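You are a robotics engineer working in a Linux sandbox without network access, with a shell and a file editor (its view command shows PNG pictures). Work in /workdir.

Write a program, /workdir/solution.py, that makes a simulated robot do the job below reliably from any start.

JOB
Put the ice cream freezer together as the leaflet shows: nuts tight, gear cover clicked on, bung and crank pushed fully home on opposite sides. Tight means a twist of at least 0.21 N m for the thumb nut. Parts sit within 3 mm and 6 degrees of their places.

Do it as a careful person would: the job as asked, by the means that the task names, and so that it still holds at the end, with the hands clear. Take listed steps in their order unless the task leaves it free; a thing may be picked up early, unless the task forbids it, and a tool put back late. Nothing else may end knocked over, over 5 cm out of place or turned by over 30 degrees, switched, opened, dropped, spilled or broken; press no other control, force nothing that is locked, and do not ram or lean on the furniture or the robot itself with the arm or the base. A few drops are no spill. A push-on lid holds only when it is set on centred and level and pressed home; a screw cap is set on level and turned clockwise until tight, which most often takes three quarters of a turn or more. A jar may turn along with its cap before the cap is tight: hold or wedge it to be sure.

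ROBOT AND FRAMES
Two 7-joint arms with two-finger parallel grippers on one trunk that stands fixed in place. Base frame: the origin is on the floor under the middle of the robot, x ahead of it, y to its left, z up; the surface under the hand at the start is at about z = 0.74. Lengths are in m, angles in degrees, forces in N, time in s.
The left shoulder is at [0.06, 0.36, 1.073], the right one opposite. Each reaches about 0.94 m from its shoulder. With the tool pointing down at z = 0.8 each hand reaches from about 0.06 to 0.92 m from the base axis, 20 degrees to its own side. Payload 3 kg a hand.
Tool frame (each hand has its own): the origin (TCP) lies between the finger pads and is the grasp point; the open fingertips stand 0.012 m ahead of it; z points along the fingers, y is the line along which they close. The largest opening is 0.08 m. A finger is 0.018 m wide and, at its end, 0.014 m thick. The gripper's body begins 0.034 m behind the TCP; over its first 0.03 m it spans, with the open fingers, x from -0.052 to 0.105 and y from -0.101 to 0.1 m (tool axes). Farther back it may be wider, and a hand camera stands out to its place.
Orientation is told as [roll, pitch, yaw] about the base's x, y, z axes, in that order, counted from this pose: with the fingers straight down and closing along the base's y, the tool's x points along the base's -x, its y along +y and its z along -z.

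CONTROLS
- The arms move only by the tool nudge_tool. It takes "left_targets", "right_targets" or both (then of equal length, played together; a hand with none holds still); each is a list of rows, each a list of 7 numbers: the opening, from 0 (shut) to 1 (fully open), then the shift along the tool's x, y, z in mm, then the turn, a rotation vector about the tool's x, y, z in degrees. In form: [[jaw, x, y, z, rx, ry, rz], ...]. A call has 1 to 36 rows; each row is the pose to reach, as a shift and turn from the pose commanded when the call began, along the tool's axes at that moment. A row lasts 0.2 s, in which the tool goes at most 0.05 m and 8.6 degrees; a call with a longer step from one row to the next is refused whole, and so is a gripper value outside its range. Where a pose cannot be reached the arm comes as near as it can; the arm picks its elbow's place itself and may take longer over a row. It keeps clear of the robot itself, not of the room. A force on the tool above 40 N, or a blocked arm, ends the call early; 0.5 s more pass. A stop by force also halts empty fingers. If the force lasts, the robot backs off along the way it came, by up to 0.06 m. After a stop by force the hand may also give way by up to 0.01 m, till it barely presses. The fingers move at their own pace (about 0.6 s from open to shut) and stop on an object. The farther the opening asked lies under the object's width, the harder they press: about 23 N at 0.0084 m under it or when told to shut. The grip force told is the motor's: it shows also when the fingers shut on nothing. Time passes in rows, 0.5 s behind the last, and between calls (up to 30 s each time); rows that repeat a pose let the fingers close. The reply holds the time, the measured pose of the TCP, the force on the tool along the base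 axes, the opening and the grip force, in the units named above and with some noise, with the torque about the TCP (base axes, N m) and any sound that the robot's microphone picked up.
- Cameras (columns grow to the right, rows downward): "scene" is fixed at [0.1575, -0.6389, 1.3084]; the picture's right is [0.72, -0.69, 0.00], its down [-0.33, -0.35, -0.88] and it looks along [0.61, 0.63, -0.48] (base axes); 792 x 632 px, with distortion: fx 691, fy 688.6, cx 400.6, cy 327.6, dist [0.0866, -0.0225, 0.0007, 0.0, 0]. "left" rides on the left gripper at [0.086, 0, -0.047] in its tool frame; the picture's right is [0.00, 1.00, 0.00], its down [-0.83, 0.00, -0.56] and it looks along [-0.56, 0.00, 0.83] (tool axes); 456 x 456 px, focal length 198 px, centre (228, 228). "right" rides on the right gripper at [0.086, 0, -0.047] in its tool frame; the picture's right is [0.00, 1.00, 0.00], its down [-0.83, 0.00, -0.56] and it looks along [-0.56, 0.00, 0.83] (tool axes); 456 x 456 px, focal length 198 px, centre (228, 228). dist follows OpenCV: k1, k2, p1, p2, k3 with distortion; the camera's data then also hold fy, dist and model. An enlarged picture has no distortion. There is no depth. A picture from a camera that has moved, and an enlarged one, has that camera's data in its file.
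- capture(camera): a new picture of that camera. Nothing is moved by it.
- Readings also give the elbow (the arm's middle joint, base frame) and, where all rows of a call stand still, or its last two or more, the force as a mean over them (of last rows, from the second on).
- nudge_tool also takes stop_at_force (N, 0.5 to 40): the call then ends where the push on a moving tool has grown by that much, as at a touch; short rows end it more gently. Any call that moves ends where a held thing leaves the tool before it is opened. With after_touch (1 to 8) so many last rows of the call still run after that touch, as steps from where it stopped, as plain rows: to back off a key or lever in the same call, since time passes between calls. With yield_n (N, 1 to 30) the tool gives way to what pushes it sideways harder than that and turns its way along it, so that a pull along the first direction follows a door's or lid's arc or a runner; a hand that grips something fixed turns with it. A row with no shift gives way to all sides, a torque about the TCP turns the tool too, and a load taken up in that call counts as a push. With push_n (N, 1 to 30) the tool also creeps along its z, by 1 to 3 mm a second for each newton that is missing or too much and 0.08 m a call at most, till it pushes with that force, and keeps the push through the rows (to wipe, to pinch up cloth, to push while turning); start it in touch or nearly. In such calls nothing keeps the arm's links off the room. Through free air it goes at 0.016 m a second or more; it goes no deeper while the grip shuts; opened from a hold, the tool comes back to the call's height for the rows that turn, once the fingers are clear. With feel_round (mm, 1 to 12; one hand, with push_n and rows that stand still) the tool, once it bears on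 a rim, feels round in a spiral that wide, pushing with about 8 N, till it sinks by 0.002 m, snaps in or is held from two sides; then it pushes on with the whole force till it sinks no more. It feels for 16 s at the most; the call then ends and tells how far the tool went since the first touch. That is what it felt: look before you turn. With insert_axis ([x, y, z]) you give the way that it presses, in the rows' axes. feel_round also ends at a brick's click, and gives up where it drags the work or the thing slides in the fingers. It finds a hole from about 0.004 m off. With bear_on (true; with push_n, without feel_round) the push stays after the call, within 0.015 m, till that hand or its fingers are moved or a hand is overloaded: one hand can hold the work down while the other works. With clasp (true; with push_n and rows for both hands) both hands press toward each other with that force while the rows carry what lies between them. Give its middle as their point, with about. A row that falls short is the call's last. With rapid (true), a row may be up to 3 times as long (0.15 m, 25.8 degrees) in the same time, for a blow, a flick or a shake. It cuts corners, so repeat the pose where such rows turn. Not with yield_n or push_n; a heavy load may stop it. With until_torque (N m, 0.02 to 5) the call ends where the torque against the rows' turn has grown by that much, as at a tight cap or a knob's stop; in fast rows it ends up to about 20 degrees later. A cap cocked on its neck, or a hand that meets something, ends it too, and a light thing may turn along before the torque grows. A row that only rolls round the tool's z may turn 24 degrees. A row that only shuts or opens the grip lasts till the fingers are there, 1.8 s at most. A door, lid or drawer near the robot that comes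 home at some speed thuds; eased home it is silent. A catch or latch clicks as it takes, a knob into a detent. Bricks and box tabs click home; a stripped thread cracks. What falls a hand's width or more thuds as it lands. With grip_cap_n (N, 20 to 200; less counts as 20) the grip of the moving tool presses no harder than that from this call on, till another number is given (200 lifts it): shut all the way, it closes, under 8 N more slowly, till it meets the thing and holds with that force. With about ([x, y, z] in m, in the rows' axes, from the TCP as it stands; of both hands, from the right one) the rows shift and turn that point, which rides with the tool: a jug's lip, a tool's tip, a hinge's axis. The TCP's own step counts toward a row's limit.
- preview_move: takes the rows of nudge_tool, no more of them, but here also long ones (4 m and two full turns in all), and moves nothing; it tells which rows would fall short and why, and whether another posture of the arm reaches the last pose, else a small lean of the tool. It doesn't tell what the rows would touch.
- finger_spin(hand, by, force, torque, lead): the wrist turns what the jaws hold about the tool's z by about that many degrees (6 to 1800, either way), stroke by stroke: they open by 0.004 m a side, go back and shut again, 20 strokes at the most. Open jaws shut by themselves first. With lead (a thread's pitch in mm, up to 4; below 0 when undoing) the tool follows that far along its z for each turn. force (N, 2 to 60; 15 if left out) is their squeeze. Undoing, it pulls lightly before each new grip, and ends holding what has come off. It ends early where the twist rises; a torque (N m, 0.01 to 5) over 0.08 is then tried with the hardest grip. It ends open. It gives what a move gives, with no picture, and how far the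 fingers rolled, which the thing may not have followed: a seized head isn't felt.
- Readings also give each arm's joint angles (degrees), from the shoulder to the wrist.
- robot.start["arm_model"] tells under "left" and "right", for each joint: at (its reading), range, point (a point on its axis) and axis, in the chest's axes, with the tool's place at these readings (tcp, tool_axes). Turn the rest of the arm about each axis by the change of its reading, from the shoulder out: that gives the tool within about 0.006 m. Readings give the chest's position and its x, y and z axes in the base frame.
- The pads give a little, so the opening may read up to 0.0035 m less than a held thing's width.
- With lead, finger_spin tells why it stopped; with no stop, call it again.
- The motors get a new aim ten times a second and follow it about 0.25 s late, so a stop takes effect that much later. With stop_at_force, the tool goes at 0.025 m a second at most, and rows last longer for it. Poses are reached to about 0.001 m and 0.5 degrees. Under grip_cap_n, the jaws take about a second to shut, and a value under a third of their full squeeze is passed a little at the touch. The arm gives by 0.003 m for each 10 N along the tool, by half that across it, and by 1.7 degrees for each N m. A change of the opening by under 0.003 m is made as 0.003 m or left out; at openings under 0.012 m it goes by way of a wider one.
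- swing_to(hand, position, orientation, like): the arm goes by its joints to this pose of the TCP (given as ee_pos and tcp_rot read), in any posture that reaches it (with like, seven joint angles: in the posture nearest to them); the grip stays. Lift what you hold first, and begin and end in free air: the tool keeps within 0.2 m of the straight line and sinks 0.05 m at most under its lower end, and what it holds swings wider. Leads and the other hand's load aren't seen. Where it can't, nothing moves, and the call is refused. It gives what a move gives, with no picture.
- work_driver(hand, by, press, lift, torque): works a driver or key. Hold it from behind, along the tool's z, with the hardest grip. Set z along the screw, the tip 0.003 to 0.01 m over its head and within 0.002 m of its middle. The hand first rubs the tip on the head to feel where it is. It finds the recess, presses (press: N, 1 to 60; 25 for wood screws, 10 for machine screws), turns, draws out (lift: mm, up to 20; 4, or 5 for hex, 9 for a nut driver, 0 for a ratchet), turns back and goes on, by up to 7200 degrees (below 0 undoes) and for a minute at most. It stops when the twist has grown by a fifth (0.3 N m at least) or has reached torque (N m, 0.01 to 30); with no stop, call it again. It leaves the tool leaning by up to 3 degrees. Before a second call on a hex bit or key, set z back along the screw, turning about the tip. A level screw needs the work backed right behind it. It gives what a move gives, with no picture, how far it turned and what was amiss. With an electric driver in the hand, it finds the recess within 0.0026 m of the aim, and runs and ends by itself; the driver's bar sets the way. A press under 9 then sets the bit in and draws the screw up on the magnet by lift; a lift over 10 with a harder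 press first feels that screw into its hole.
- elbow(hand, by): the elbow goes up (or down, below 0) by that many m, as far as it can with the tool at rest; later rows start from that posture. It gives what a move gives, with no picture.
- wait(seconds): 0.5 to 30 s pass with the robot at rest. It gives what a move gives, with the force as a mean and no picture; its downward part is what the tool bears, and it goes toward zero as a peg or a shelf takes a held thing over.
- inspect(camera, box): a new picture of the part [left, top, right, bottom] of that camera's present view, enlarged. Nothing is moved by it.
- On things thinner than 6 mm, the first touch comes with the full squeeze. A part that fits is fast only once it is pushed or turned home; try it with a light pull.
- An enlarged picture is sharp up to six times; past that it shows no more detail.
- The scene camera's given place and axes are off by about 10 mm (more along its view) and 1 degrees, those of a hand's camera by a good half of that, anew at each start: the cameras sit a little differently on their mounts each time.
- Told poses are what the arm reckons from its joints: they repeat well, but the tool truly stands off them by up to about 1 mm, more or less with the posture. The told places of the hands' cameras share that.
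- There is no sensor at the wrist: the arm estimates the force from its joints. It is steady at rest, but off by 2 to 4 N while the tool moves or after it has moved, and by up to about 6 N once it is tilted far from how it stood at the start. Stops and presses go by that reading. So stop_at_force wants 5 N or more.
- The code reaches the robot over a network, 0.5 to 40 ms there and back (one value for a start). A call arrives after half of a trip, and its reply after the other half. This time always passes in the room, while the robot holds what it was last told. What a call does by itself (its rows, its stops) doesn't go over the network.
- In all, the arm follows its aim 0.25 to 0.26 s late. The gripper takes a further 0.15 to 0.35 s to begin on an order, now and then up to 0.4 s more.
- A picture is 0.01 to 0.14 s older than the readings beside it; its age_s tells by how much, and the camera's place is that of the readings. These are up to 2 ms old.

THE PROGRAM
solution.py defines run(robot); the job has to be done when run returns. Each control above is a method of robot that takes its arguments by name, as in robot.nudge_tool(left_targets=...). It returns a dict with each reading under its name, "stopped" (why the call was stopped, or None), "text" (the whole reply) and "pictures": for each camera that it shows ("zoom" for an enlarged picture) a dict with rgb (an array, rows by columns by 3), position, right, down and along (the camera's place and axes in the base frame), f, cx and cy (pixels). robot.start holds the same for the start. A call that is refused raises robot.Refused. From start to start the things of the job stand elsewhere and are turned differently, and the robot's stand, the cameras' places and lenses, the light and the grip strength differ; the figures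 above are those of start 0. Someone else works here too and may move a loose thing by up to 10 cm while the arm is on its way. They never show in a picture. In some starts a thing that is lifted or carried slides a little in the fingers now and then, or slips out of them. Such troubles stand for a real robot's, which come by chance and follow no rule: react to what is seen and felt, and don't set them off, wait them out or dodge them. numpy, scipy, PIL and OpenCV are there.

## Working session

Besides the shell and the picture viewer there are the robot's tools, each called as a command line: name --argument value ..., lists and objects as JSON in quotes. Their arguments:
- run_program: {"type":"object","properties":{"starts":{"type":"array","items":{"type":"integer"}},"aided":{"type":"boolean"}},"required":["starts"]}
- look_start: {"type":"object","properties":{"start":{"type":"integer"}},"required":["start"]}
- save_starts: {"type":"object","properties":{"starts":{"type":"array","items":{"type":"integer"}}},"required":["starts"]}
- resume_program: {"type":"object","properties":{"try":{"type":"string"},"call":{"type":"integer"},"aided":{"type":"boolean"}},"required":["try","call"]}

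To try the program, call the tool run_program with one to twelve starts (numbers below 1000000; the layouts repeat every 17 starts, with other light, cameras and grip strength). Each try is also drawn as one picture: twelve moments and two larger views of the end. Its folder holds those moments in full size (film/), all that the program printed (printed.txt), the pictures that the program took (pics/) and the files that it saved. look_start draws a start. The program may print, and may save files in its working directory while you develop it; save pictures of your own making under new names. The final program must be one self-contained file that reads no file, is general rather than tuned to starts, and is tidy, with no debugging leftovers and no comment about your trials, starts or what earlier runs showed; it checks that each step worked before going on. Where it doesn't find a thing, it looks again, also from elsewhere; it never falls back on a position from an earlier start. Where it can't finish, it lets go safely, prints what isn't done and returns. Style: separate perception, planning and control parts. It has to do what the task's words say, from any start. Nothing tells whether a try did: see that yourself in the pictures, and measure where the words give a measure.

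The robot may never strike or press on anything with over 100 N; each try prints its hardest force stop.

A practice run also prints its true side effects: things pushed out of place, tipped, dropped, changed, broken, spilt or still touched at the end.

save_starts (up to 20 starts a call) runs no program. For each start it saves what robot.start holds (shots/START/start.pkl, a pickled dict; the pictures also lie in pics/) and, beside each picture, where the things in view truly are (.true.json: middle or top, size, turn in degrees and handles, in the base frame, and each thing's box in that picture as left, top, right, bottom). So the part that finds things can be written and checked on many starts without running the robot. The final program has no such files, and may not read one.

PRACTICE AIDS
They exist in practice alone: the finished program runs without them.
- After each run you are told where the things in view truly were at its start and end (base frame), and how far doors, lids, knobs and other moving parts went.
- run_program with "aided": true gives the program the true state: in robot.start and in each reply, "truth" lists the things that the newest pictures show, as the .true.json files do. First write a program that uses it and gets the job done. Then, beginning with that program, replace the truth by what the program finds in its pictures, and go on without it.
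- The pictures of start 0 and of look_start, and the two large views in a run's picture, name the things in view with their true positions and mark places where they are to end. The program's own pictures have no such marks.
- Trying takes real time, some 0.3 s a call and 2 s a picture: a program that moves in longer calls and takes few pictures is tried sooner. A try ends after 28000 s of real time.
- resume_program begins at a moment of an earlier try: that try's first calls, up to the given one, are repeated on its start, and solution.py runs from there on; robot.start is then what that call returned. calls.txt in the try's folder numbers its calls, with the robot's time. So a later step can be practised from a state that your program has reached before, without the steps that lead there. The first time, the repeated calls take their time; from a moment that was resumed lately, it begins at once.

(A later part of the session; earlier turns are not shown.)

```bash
    def __init__(s, robot, n0): s.r=robot; s.n=n0; s.start=robot.start; s.Refused=robot.Refused; s.truth={}; s.log=open('log.txt','w'); s.clock=0
    def __getattr__(s, name):
        def f(**k):
            t=time.time()
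            try: r=getattr(s.r,name)(**k)
            finally: s.n+=1
            s.clock=r.get('clock',s.clock)
            for x in r.get('truth') or []: s.truth[x['name']+(str(sum('nut' in y['name'] and y['centre'][1]>x['centre'][1] for y in r['truth'])) if 'nut' in x['name'] else '')]=x
            if name not in('inspect','capture','preview_move'):
                h=k.get('hand') or ('left' if 'left_targets' in k else 'right'); rows=k.get(h+'_targets',[])
                rest=' | '.join(l for l in r['text'].split('\n') if l and not l.startswith(('left_','right_','chest','clock','left joints allow','right joints allow','stopped')))
                print(s.n,name,h,len(rows),np.round(rows[-1],1).tolist() if rows else '',{a:b for a,b in k.items() if 'targets' not in a},'->',r[h+'_ee_pos'],r[h+'_tcp_rot'],'F',r[h+'_contact_force'],'gap',r[h+'_finger_gap'],round(r[h+'_grip_force']),'t',s.clock,(r['stopped'] or '').replace('; the commanded pose is now the measured one','').replace('the force on the tool changed by as much as was asked','FORCE'),rest,(lambda o:('OTHER',r[o+'_ee_pos'],r[o+'_contact_force']) if np.linalg.norm(r[o+'_contact_force'])>6 else '')('left' if h=='right' else 'right'),'%.1fs'%(time.time()-t),file=s.log,flush=True)
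            return r
        return f
JOB=None; SHOTS=[]
def say(*a): print('##',f'[{JOB.rig.robot.n}]',*a,file=JOB.rig.robot.log,flush=True)
def state_of(job):
    sc=job.scene; nm=lambda c: getattr(c,'side',None) or getattr(c,'name',None)
    return dict(things={n:(t.local,nm(t.carrier)) for n,t in sc.things.items()},mounts=sc.mounts,w=sc.mount_weight,tc=sc.table_colours,op={s:h.opening for s,h in job.hands.items()},held={s:h.held_width for s,h in job.hands.items()},
        n=job.rig.robot.n,reading={k:v for k,v in job.rig.reading.items() if k not in('pictures',)},to_do=job.to_do,seen={t.name:p for t,p in job.last_seen.items()},picked={t.name:(p,nm(c)) for t,(p,c) in job.picked_from.items()},bracing=nm(job.bracing))
def checkpoint(name):
    pickle.dump(state_of(JOB),open(f'ck_{name}.pkl','wb')); say('checkpoint',name)
def restore(job,st):
    sc=job.scene; by=lambda c: job.hands.get(c) or sc.things.get(c)
    for n,(l,c) in st['things'].items(): sc[n].local=l; sc[n].carrier=by(c)
    sc.mounts=st['mounts']; sc.mount_weight=st['w']; sc.table_colours=st['tc']
    for s,h in job.hands.items(): h.opening=st['op'][s]; h.held_width=st.get('held',{}).get(s,0)
    job.to_do=list(st.get('to_do',job.to_do)); job.last_seen={sc[n]:p for n,p in st.get('seen',{}).items()}; job.picked_from={sc[n]:(p,by(c)) for n,(p,c) in st.get('picked',{}).items()}; job.bracing=by(st.get('bracing'))
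    if 'left_ee_pos' not in job.rig.reading: job.rig.reading=st['reading']
def fmt(T): return 'None' if T is None else '%s rot %s'%(np.round(T[:3,3]/MM,1),np.round(Rotation.from_matrix(T[:3,:3]).as_euler('xyz',degrees=True),1))
def overlay(sc,view,things,k=1):
    im=cv2.resize(view.rgb,None,fx=k,fy=k,interpolation=cv2.INTER_CUBIC).copy()
    for t in things:
        if not t.known: continue
        w=sc.pose_in(view,t); P=sc.edge_points(view,t,w)[0]
        for u in sc.project(view,apply(w,P)): cv2.circle(im,tuple(int(x) for x in ((u+.5)*k-.5)*16),14*k,(255,0,255),-1,cv2.LINE_AA,4)
    return im
NV=[0]
def dump(views,things,tag):
    for v in views:
        NV[0]+=1; im=overlay(JOB.scene,v,things); cv2.putText(im,f'{NV[0]} {tag}',(3,14),0,.5,(255,255,0),1)
        cv2.imwrite(f'v{NV[0]:03d}.jpg',im[...,::-1],[1,90])
_vi=View.__init__
def _init(s,p,st): _vi(s,p,st); s.picture=p
View.__init__=_init
def wrap_method(cls,name,before=None,after=None):
    raw=cls.__dict__[name]; static=isinstance(raw,staticmethod); f=raw.__func__ if static else raw
    def g(*a,**k):
        if before: before(*a,**k)
        r=f(*a,**k)
        if after: after(r,*a,**k)
        return r
    setattr(cls,name,staticmethod(g) if static else g)
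LAST=[None]
wrap_method(Scene,'agreement',after=lambda r,*a:LAST.__setitem__(0,r))
def _shown(r,s,thing,views):
    print('#  agree',thing.name,np.round(LAST[0],2),'' if r else 'NO',getattr(thing.carrier,'side',None) or getattr(thing.carrier,'name',''),fmt(thing.local),'v%d'%(NV[0]+1),file=JOB.rig.robot.log,flush=True); dump(views[-3:],[thing],thing.name)
wrap_method(Scene,'shows',after=_shown)
def _found(r,s,thing,views):
    say('find',thing.name,len(views),fmt(thing.local),np.round(s.agreement(thing,views),2) if r else '')
    if JOB.last_seen: dump(views[-2:],[thing],'find '+thing.name)
wrap_method(Scene,'find',after=_found)
def truth(*names):
    for k,t in JOB.rig.robot.truth.items():
        if any(n in k for n in names): say('TRUTH',k,t['centre'],t['yaw'],t['tilt'],t['foot_top_z'])
def _trouble(s,*a):
    Exception.__init__(s,*a); say('TROUBLE',*a,[f'{f.name}' for f in traceback.extract_stack()[:-1] if f.name not in('g','<module>','run','experiment','build','persist')][-5:]); print(JOB.rig.robot.n,JOB.to_do[:1],*a)
Trouble.__init__=_trouble
wrap_method(Assembly,'fit',before=lambda s,t:(checkpoint(t.name.replace(' ','')+'_%d'%s.rig.robot.n)),after=lambda r,s,t:(say('DONE',t.name,fmt(t.local),'short %.1f'%(s.short(t)/MM),'clicks',s.rig.clicks),truth('tub',t.kind)))
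wrap_method(Worker,'recover',before=lambda s:checkpoint('recover_%d'%s.rig.robot.n))
wrap_method(Worker,'grip',before=lambda s,h,t,g:say('grip',t.name,h.side,fmt(t.pose@g.tool)))
wrap_method(Worker,'set_down',before=lambda s,h,w,c=None:say('set_down',s.load_of(h).name,fmt(w)))
wrap_method(Worker,'let_go',before=lambda s,h,o,c=None,*a,**k:c and say('release',s.load_of(h).name,fmt(inverse(s.seat_of(s.load_of(h)))@s.load_of(h).pose)))
wrap_method(Hand,'feel_for_hole',before=lambda h,w:say('FEEL',JOB.load_of(h).name,fmt(inverse(JOB.seat_of(JOB.load_of(h)))@JOB.load_of(h).pose)))
TW=[]
_tw=Hand.twist.fget
Hand.twist=property(lambda h:(TW.append(_tw(h)),TW[-1])[1])
wrap_method(Assembly,'holds_fast',after=lambda r,h:(say('twists',np.round(TW,2),r),TW.clear()))
def run(robot):
    global JOB
    np.set_printoptions(suppress=True,linewidth=200)
    st=pickle.loads(base64.b64decode(STATE)) if STATE else None
    JOB=Assembly(Tap(robot,st['n'] if st else 0)); t=time.time()
    if st:
        restore(JOB,st); d=[np.linalg.norm(np.subtract(JOB.rig.reading[h+'_ee_pos'],st['reading'][h+'_ee_pos'])) for h in SIDES]
        say('replay off by',np.round(np.array(d)/MM,1))
        if max(d)>.006: print('DIVERGED'); return
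    try: experiment(JOB); print('ALL DONE')
    except Exception as e: print('STOP',JOB.rig.robot.n,repr(e),[f'{f.name}:{f.lineno}' for f in traceback.extract_tb(e.__traceback__)][2:]); say(traceback.format_exc())
    finally:
        if not JOB.to_do or st is None: JOB.withdraw()
    say('real s',round(time.time()-t))
def go_on(j,tries=8):
    while j.to_do:
        j.persist(j.fit,j.scene[j.to_do[0]],tries=tries); j.to_do.pop(0)
EOF
cat > x.py <<'EOF'
def experiment(j):
    sc=j.scene; nut=sc['first nut']; h=j.hands['right']
    j.to_do=ORDER[5:]
    nut.put(j.seat_of(nut),j.tub); j.let_go(h,.04)
    go_on(j,3)
EOF
python3 build.py x.py 025_start1 snug 62; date
```

```text
resume 025_start1 call 325
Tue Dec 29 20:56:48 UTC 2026
```

```bash
cd /workdir/dev; ls -la; wc -l p*.py harness* x.py; cat x.py; cat lg.sh; ls /workdir /workdir/runs
```

```text
total 252
drwxr-xr-x 3 agent agent  4096 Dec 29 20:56 .
drwxr-xr-x 7 agent agent  4096 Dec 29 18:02 ..
-rw-r--r-- 1 agent agent   309 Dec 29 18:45 M0.pkl
-rw-r--r-- 1 agent agent  2200 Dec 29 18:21 base0.py
-rw-r--r-- 1 agent agent   607 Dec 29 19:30 build.py
-rw-r--r-- 1 agent agent  1714 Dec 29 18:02 e1.py
-rw-r--r-- 1 agent agent  1778 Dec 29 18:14 e2.py
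-rw-r--r-- 1 agent agent  1426 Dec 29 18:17 e3.py
-rw-r--r-- 1 agent agent  1029 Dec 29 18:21 e4.py
-rw-r--r-- 1 agent agent  7183 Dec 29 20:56 harness.py
-rwxr-xr-x 1 agent agent   249 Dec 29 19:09 lg.sh
-rw-r--r-- 1 agent agent   148 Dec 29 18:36 load.py
-rw-r--r-- 1 agent agent  4601 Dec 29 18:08 m1.pkl
-rw-r--r-- 1 agent agent  1307 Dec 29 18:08 m1.py
-rw-r--r-- 1 agent agent  1276 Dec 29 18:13 m2.py
-rw-r--r-- 1 agent agent  1081 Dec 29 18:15 m3.py
-rw-r--r-- 1 agent agent  1168 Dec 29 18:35 m4.py
-rw-r--r-- 1 agent agent   531 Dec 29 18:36 m5.py
-rw-r--r-- 1 agent agent  2263 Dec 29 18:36 m6.py
-rw-r--r-- 1 agent agent  1269 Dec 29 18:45 m7.py
-rw-r--r-- 1 agent agent   521 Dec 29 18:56 m8.py
-rw-r--r-- 1 agent agent  5581 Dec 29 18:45 meas.py
-rw-r--r-- 1 agent agent   965 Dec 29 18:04 mont.py
-rw-r--r-- 1 agent agent   668 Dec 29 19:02 off.py
drwxr-xr-x 2 agent agent  4096 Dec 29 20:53 old
-rw-r--r-- 1 agent agent  9697 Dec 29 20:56 p1_geometry.py
-rw-r--r-- 1 agent agent  7990 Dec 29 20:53 p2_parts.py
-rw-r--r-- 1 agent agent 30458 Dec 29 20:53 p3_perception.py
-rw-r--r-- 1 agent agent 12993 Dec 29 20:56 p4_planning.py
-rw-r--r-- 1 agent agent  5408 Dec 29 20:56 p5_control.py
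-rw-r--r-- 1 agent agent 11143 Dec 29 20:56 p6_job.py
-rw-r--r-- 1 agent agent 17600 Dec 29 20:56 p7_assembly.py
-rw-r--r-- 1 agent agent  7415 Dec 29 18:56 shapes_par.py
-rw-r--r-- 1 agent agent  1749 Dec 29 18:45 t1.py
-rw-r--r-- 1 agent agent  1156 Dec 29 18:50 t2.py
-rw-r--r-- 1 agent agent   519 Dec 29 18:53 t3.py
-rw-r--r-- 1 agent agent   340 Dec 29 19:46 t4.py
-rw-r--r-- 1 agent agent   489 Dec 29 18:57 vm.py
-rw-r--r-- 1 agent agent   163 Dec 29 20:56 x.py
   240 p1_geometry.py
   221 p2_parts.py
   615 p3_perception.py
   280 p4_planning.py
   127 p5_control.py
   242 p6_job.py
   393 p7_assembly.py
   100 harness.py
     5 x.py
  2223 total
def experiment(j):
    sc=j.scene; nut=sc['first nut']; h=j.hands['right']
    j.to_do=ORDER[5:]
    nut.put(j.seat_of(nut),j.tub); j.let_go(h,.04)
    go_on(j,3)
#!/bin/bash
# lg.sh RUN from to : compact log
awk -v a=${2:-0} -v b=${3:-99999} '{ if ($1 ~ /^[0-9]+$/) n=$1; if (n>=a && n<=b) print }' ../runs/$1/log.txt | sed -e 's/nudge_tool //; s/, / /g; s/  */ /g; s/ [0-9.]*s$//; s/{} //' | cut -c1-${4:-260}
/workdir:
dev
lay.py
pics
runs
shots
solution.py
start0

/workdir/runs:
001_start0
003_start0
004_start0
005_start0
006_start0
007_start0
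007_start1
007_start11
007_start12
007_start13
007_start14
007_start15
007_start2
007_start20
007_start4
007_start6
007_start9
008_start0
009_start0
010_start0
011_start0
012_start0
013_start0
014_start0
015_start0
016_start0
017_start0
018_start0
019_start0
020_start0
021_start1
021_start2
022_start1
023_start1
024_start1
025_start1
026_start1
027_start1
```

```bash
cd /workdir/dev; cat p1_geometry.py p2_parts.py
```

```text
import contextlib
import functools
import itertools
from dataclasses import dataclass, field, replace

import cv2
import numpy as np
from scipy.spatial import cKDTree
from scipy.spatial.transform import Rotation

# ----------------------------------------------------------------------------
# Geometry: poses are 4 x 4 matrices, lengths are in m, angles in degrees
# ----------------------------------------------------------------------------

MM = 0.001
X, Y, Z = np.eye(3)


def unit(v):
    v = np.asarray(v, float)
    return v / (np.linalg.norm(v, axis=-1, keepdims=True) + 1e-12)


def pose(position=(0, 0, 0), axes=None):
    T = np.eye(4)
    T[:3, 3] = position
    if axes is not None:
        T[:3, :3] = axes
    return T


def shift(x=0.0, y=0.0, z=0.0):
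    return pose((x, y, z))


def turn(axis, degrees):
    return pose(axes=Rotation.from_rotvec(np.asarray(axis, float) * degrees, degrees=True).as_matrix())


def twist(v):
    """Pose made of a shift and a rotation vector (radians)."""
    return pose(v[:3], Rotation.from_rotvec(v[3:]).as_matrix())


def inverse(T):
    return pose(-T[:3, :3].T @ T[:3, 3], T[:3, :3].T)


def apply(T, points):
    return np.asarray(points, float) @ T[:3, :3].T + T[:3, 3]


def moved(T, offset):
    """The pose shifted along the base axes."""
    return pose(offset) @ T


def rotation_of(T):
    return Rotation.from_matrix(T[:3, :3]).as_rotvec(degrees=True)


def heading(T):
    return float(np.degrees(np.arctan2(T[1, 0], T[0, 0])))


def lean(T):
    return float(np.degrees(np.arccos(np.clip(T[2, 2], -1, 1))))


def wrap(degrees, period=360.0):
    return (degrees + period / 2) % period - period / 2


def apart(A, B):
    """Distance and angle between two poses."""
    D = inverse(A) @ B
    return float(np.linalg.norm(D[:3, 3])), float(np.linalg.norm(rotation_of(D)))


def between(A, B, share):
    D = inverse(A) @ B
    return A @ twist(share * np.r_[D[:3, 3], np.radians(rotation_of(D))])


def flat(x, y, z, yaw=0.0):
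    return shift(x, y, z) @ turn(Z, yaw)


ALONG_X = turn(Y, 90)


class Shape:
    """A part as solids (boxes and bodies of revolution) and as the edges that show in pictures.

    All measures given to it are in mm.
    """

    def __init__(self):
        self.boxes, self.lathes = [], []
        self.points, self.tangents, self.outlines = [], [], []

    def box(self, low, high, colour, frame=None):
        frame = np.eye(4) if frame is None else frame
        self.boxes.append((frame, np.array(low) * MM, np.array(high) * MM, colour))

    def lathe(self, profile, colour, frame=None):
        """The profile lists (radius, height) and runs out along the bottom, up, and back in."""
        frame = np.eye(4) if frame is None else frame
        self.lathes.append((frame, np.array(profile, float) * MM, colour))

    def _edge(self, points, tangents, frame):
        frame = np.eye(4) if frame is None else frame
        self.points.append(apply(frame, points * MM))
        self.tangents.append(tangents @ frame[:3, :3].T)

    def ring(self, radius, height, count, frame=None):
        a = (np.arange(count) + 0.5) * 2 * np.pi / count
        c, s = np.cos(a), np.sin(a)
        self._edge(np.c_[radius * c, radius * s, np.full(count, height)], np.c_[-s, c, 0 * a], frame)

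    def line(self, a, b, count, frame=None):
        a, b = np.array(a, float), np.array(b, float)
        share = (np.arange(count)[:, None] + 1.0) / (count + 1.0)
        self._edge(a + share * (b - a), np.tile(unit(b - a), (count, 1)), frame)

    def loop(self, corners, count, frame=None):
        for a, b in zip(corners, list(corners[1:]) + [corners[0]]):
            self.line(a, b, count, frame)

    def outline(self, low, high, count, frame=None):
        """The two contour lines of a cone between two (radius, height) pairs."""
        frame = np.eye(4) if frame is None else frame
        self.outlines.append((frame, np.array(low) * MM, np.array(high) * MM, count))

    def edges(self, eye):
        """Points and tangents of all edges as seen from the eye (in the part's frame)."""
        points, tangents = list(self.points), list(self.tangents)
        for frame, (r0, z0), (r1, z1), count in self.outlines:
            e = apply(inverse(frame), eye)
            radius_at_eye = r0 + (r1 - r0) * (e[2] - z0) / (z1 - z0)
            if abs(radius_at_eye) >= np.hypot(e[0], e[1]):
                continue
            half = np.arccos(radius_at_eye / np.hypot(e[0], e[1]))
            share = (np.arange(count)[:, None] + 1.0) / (count + 1.0)
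            for a in np.arctan2(e[1], e[0]) + np.array([half, -half]):
                ends = apply(frame, [[r * np.cos(a), r * np.sin(a), z] for r, z in ((r0, z0), (r1, z1))])
                points.append(ends[0] + share * (ends[1] - ends[0]))
                tangents.append(np.tile(unit(ends[1] - ends[0]), (count, 1)))
        return np.vstack(points), np.vstack(tangents)

    def hides(self, points, eye, slack=1.5 * MM):
        """Which of the points this shape hides from the eye."""
        hidden = np.zeros(len(points), bool)
        length = np.linalg.norm(eye - points, axis=1)
        centre, radius = self.ball()
        if np.linalg.norm(np.cross(centre - points, unit(eye - points)), axis=1).min() > radius:
            return hidden
        for frame, low, high, _ in self.boxes:
            back = inverse(frame)
            o = apply(back, points)
            d = unit(apply(back, eye) - o) + 1e-9
            t0, t1 = (low + 0.2 * MM - o) / d, (high - 0.2 * MM - o) / d
            enter, leave = np.minimum(t0, t1).max(1), np.maximum(t0, t1).min(1)
            hidden |= (enter < leave) & (leave > slack) & (enter < length)
        for frame, profile, _ in self.lathes:
            back = inverse(frame)
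            o = apply(back, points)
            d = unit(apply(back, eye) - o) + 1e-9
            for (r0, z0), (r1, z1) in zip(profile[:-1], profile[1:]):
                if abs(z1 - z0) < 1e-6:
                    t = (z0 - o[:, 2]) / d[:, 2]
                    r = np.hypot(o[:, 0] + t * d[:, 0], o[:, 1] + t * d[:, 1])
                    hidden |= (t > slack) & (t < length) & (r > min(r0, r1)) & (r < max(r0, r1))
                    continue
                slope = (r1 - r0) / (z1 - z0)
                r = r0 + slope * (o[:, 2] - z0)
                a = d[:, 0] ** 2 + d[:, 1] ** 2 - (slope * d[:, 2]) ** 2 + 1e-12
                b = o[:, 0] * d[:, 0] + o[:, 1] * d[:, 1] - r * slope * d[:, 2]
                root = b * b - a * (o[:, 0] ** 2 + o[:, 1] ** 2 - r * r)
                for sign in (-1, 1):
                    t = (-b + sign * np.sqrt(np.maximum(root, 0))) / a
                    z = o[:, 2] + t * d[:, 2]
                    hidden |= (root > 1e-7) & (t > slack) & (t < length) & (z > min(z0, z1)) & (z < max(z0, z1))
        return hidden

    @functools.cache
    def hulls(self):
        """For each solid, points that span it."""
        found = [apply(frame, list(itertools.product(*zip(low, high)))) for frame, low, high, _ in self.boxes]
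        for frame, profile, _ in self.lathes:
            found.append(apply(frame, [(r * np.cos(a), r * np.sin(a), z)
                                       for r, z in profile for a in np.arange(16) * np.pi / 8]))
        return found

    @functools.cache
    def ball(self):
        """Middle and radius of a ball round the shape."""
        points = np.vstack(self.hulls())
        centre = (points.min(0) + points.max(0)) / 2
        return centre, float(np.linalg.norm(points - centre, axis=1).max())

    @functools.cache
    def skin(self, spacing=4 * MM):
        """Points on the surface, with their normals and colours."""
        points, normals, colours = [], [], []

        def add(frame, p, n, colour):
            points.append(apply(frame, p))
            normals.append(np.broadcast_to(n, p.shape) @ frame[:3, :3].T)
            colours.extend([colour] * len(p))

        def ticks(a, b):
            count = max(1, int(np.ceil(abs(b - a) / spacing)))
            return a + (b - a) * (np.arange(count) + 0.5) / count

        for frame, low, high, colour in self.boxes:
            for k, (side, sign) in itertools.product(range(3), ((low, -1), (high, 1))):
                axes = [[side[k]] if i == k else ticks(low[i], high[i]) for i in range(3)]
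                add(frame, np.array(list(itertools.product(*axes))), sign * np.eye(3)[k], colour)
        for frame, profile, colour in self.lathes:
            for a, b in zip(profile[:-1], profile[1:]):
                along, length = unit(b - a), np.linalg.norm(b - a)
                for r, z in a + ticks(0, length)[:, None] * along:
                    w = ticks(0, 2 * np.pi * max(r, 3 * MM)) / max(r, 3 * MM)
                    c, s = np.cos(w), np.sin(w)
                    add(frame, np.c_[r * c, r * s, 0 * w + z], np.c_[along[1] * c, along[1] * s, 0 * w - along[0]], colour)
        return np.vstack(points), np.vstack(normals), np.array(colours)

    def distance(self, points):
        """Distance from the points to the shape's boxes and solid cylinders; 0 inside them."""
        best = np.full(len(points), np.inf)
        for frame, low, high, _ in self.boxes:
            p = apply(inverse(frame), points)
            best = np.minimum(best, np.linalg.norm(np.maximum(np.maximum(low - p, p - high), 0), axis=1))
        for frame, profile, _ in self.lathes:
            p = apply(inverse(frame), points)
            out = np.maximum(np.hypot(p[:, 0], p[:, 1]) - profile[:, 0].max(), 0)
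            up = np.maximum(np.maximum(profile[:, 1].min() - p[:, 2], p[:, 2] - profile[:, 1].max()), 0)
            best = np.minimum(best, np.hypot(out, up))
        return best


# ----------------------------------------------------------------------------
# The parts, each in its own frame: z up from its foot, x toward the crank side
# ----------------------------------------------------------------------------

STUD_SPAN, STUD_TOP, LUG_TOP, RIM_TOP = 104.0, 199.0, 177.0, 165.0
SPOUT_END, SPOUT_HEIGHT = 110.0, 105.0
SOCKET_END, SOCKET_HEIGHT, FRAME_PLATE = 106.0, 21.0, 10.0


def square(half, z):
    return [(half, half, z), (-half, half, z), (-half, -half, z), (half, -half, z)]


def tub_shape():
    s = Shape()
    s.lathe([(0, 0), (79, 0), (90.5, RIM_TOP), (79.5, RIM_TOP), (68, 14), (0, 14)], "wood")
    corners = np.radians(11.25 + 22.5 * np.arange(16))
    for radius, z, count in ((91.8, RIM_TOP - 0.2, 4), (79.9, RIM_TOP - 0.2, 4), (81.3, 0, 2)):
        s.loop([(radius * np.cos(a), radius * np.sin(a), z) for a in corners], count)
    for angle in (90, -90, 0):
        lug = turn(Z, angle)
        s.box((84, -14, RIM_TOP), (116, 14, LUG_TOP), "green", lug)
        s.box((88, -10, 130), (99, 10, RIM_TOP), "green", lug)
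        s.loop([(84.2, -13.7, 176.8), (115.8, -13.7, 176.8), (115.8, 13.7, 176.8), (84.2, 13.7, 176.8)], 5, lug)
    spout = shift(z=SPOUT_HEIGHT * MM) @ turn(Y, -90)
    s.lathe([(10.9, 85), (10.9, SPOUT_END), (6, SPOUT_END), (6, 85)], "brass", spout)
    s.outline((10.9, 90), (10.9, SPOUT_END), 8, spout)
    s.ring(10.9, SPOUT_END, 24, spout)
    s.ring(7.7, SPOUT_END, 16, spout)
    s.lathe([(58, 14), (58, 32), (55, 32), (47, 14)], "mirror")
    s.ring(58.3, 32, 24)
    s.ring(54.9, 32, 24)
    return s


@functools.cache
def lugs_shape():
    """The lugs on the tub's rim."""
    s = Shape()
    for angle in (90, -90, 0):
        s.box((84, -14, 130), (116, 14, LUG_TOP), "green", turn(Z, angle))
    return s


def stud_shape():
    s = Shape()
    s.lathe([(3, LUG_TOP), (3, STUD_TOP - 1), (2.2, STUD_TOP), (0, STUD_TOP)], "mirror")
    s.outline((2.9, LUG_TOP + 1), (2.9, STUD_TOP - 1), 20)
    s.ring(2.2, STUD_TOP, 16)
    return s


def bung_shape():
    s = Shape()
    peg = shift(z=10 * MM) @ ALONG_X
    s.box((-18, -10, 0), (0, 10, 20), "wood")
    s.lathe([(6, 0), (6, 16), (4.3, 18.8), (0, 18.8)], "wood", peg)
    s.outline((6, 0), (6, 16), 8, peg)
    s.ring(4.3, 18.8, 14, peg)
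    for j in (9.4, -9.4):
        for k in (9.4, -9.4):
            s.line((-18, j, 10 + k), (0, j, 10 + k), 5)
        for x in (-17.6, -0.6):
            s.line((x, j, 0), (x, j, 20), 5)
            s.line((x, -10, 10 + j), (x, 10, 10 + j), 5)
    return s


def can_shape():
    s = Shape()
    s.lathe([(0, 0), (46, 0), (46, 140), (44.4, 140)], "mirror")
    s.lathe([(44.4, 140), (44.4, 3), (0, 3)], "dark")
    s.ring(44.4, 140, 64)
    s.ring(46, 140, 32)
    s.outline((46, 5), (46, 140), 12)
    return s


def dasher_shape():
    s = Shape()
    s.lathe([(0, 0), (4.5, 0), (4.5, 170), (0, 170)], "mirror")
    s.box((-3.45, -3.45, 170), (3.45, 3.45, 194), "mirror")
    s.outline((4.5, 115), (4.5, 170), 12)
    for a, b in zip(square(3.45, 170), square(3.45, 192)):
        s.line(a, b, 6)
    s.loop(square(3.45, 192), 3)
    s.loop(square(1.5, 194), 2)
    for angle in (0, 90, 180, 270):
        wing, wooden = turn(Z, angle), angle % 180 == 90
        half = 2.5 if wooden else 1.6
        s.box((33, -half, 22), (40.5, half, 111), "wood" if wooden else "mirror", wing)
        for z in (22, 63, 104):
            s.box((4, -1.6, z), (33, 1.6, z + 7), "mirror", wing)
        for j in (1, -1):
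            s.line((6, j * 1.6, 111), (33, j * 1.6, 111), 6, wing)
            s.line((40.5, j * half, 24), (40.5, j * half, 111), 10, wing)
    return s


def block_shape():
    s = Shape()
    s.box((-45, -45, 0), (45, 45, 21), "wood")
    s.loop(square(45, 21), 14)
    s.loop(square(45, 0), 8)
    return s


def lid_shape():
    s = Shape()
    s.lathe([(5.3, 0), (51.5, 0), (51.5, 10), (49.2, 12), (15, 12), (15, 28), (5.3, 28), (5.3, 0)], "steel")
    s.ring(49.2, 12, 56)
    s.ring(15, 28, 24)
    s.ring(15, 12, 24)
    s.ring(5.3, 28, 24)
    s.outline((15, 12), (15, 28), 4)
    return s


def frame_shape():
    s = Shape()
    plate, end, top = FRAME_PLATE, SOCKET_END, 30
    s.lathe([(5.6, 0), (37, 0), (37, 21.2), (32.9, 21.2), (32.9, plate), (5.6, plate), (5.6, 0)], "green")
    for radius, z, count in ((37, 21.2, 40), (32.9, 21.2, 40), (32.9, plate, 30), (5.6, plate, 20), (37, 0, 30)):
        s.ring(radius, z, count)
    for k in (1, -1):
        s.box((-14, min(k * 35, k * 118), 0), (14, max(k * 35, k * 118), plate), "green")
        for z in (0, plate):
            s.line((-14, k * 118, z), (14, k * 118, z), 6)
            for j in (14, -14):
                s.line((j, k * 38, z), (j, k * 118, z), 12)
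        s.ring(3.6, plate, 14, shift(y=k * STUD_SPAN * MM))
        s.line((40.4, k * 9, top), (end, k * 9, top), 12)
        s.line((38, k * 11, 0), (end, k * 11, 0), 12)
        s.line((end, k * 9, plate), (end, k * 9, top), 5)
    s.loop([(end, j, SOCKET_HEIGHT + k) for j, k, _ in square(6, 0)], 4)
    s.box((36, -11, 0), (end, 11, top - 2), "green")
    s.box((40.4, -9, 12), (end, 9, top), "green")
    for x in (40.4, end):
        s.line((x, -9, top), (x, 9, top), 6)
    return s


def nut_shape():
    s = Shape()
    s.lathe([(3.2, 0), (9, 0), (9, 4), (13.7, 4), (13.7, 14), (13, 15), (3.2, 15), (3.2, 0)], "brass")
    s.ring(13.1, 15, 32)
    s.ring(3.2, 15, 24)
    return s


def gear_shape():
    s = Shape()
    s.lathe([(0, 0), (28.5, 0), (28.5, 2), (19.2, 6.6), (0, 6.6)], "brass")
    s.box((-9.6, -9.6, 6), (9.6, 9.6, 22), "brass")
    s.loop(square(9.6, 22), 7)
    s.loop(square(3.85, 22), 6)
    s.ring(19.2, 6.6, 24)
    s.ring(28, 1.5, 24)
    for a, b in zip(square(9.6, 8), square(9.6, 22)):
        s.line(a, b, 4)
    return s


def cover_shape():
    s = Shape()
    dome = [(37.3, 4.2), (36.2, 12.8), (30.1, 20.3), (11.8, 28.5), (11.8, 40)]
    s.lathe([(0, 0), (32, 0), (32, 4.2), *dome, (10.3, 41.5), (0, 41.5)], "green")
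    for low, high in zip(dome, dome[1:]):
        s.outline(low, high, 4)
    s.ring(*dome[0], 40)
    s.ring(*dome[1], 16)
    s.ring(*dome[2], 24)
    s.ring(11, 41, 24)
    return s


def crank_shape():
    """The shank points along -x from the hub's face and the arm hangs along -z."""
    s = Shape()
    s.box((-38, -4, -4), (0, 4, 4), "mirror")
    for j in (4, -4):
        s.line((-38, j, -4), (-38, j, 4), 3)
        s.line((-38, -4, j), (-38, 4, j), 3)
        for k in (4, -4):
            s.line((-38, j, k), (0, j, k), 8)
    s.lathe([(0, 0), (12, 0), (12, 26), (0, 26)], "green", ALONG_X)
    s.outline((12, 1), (12, 25), 6, ALONG_X)
    s.ring(11.5, 0, 20, ALONG_X)
    s.ring(11.5, 25.6, 20, ALONG_X)
    s.box((19, -7, -80), (25, 7, -10), "green")
    for x, y in itertools.product((18.5, 25), (7, -7)):
        s.line((x, y, -14), (x, y, -60), 8)
    handle = shift(z=-72 * MM) @ ALONG_X
    profile = [(0, 25), (7, 25), (11.8, 33.5), (11.8, 86), (7, 95.5), (0, 95.5)]
    s.lathe(profile, "red", handle)
    for a, b, count in zip(profile[1:4], profile[2:5], (3, 12, 3)):
        s.outline(a, b, count, handle)
    s.ring(7, 95.5, 14, handle)
    return s


@functools.cache
def hand_shape(gap, whole=True):
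    """A hand in its tool frame, with the fingers this far apart."""
    s = Shape()
    half = gap / MM / 2
    for side in (turn(Z, 0), turn(Z, 180)):
        s.box((-9, half, -8), (9, half + 14, 12), "finger", side)
        s.box((-10, half + 4, -20), (10, half + 21, -8), "finger", side)
        s.box((-11, half + 4, -34), (11, half + 27, -20), "finger", side)
    s.box((-22, -103, -110), (22, 104, -34), "body")
    if whole:
        s.box((-32, -80, -108), (32, 80, -44), "body")
        s.box((-53, -25, -81), (-30, 25, -42), "body")
        s.box((72, -15, -83), (112, 15, -46), "body")
        s.box((25, -6, -98), (80, 6, -70), "body")
        s.box((-32, -95, -152), (32, 100, -108), "body")
        s.lathe([(0, -290), (47, -290), (47, -105), (0, -105)], "body")
    return s
```

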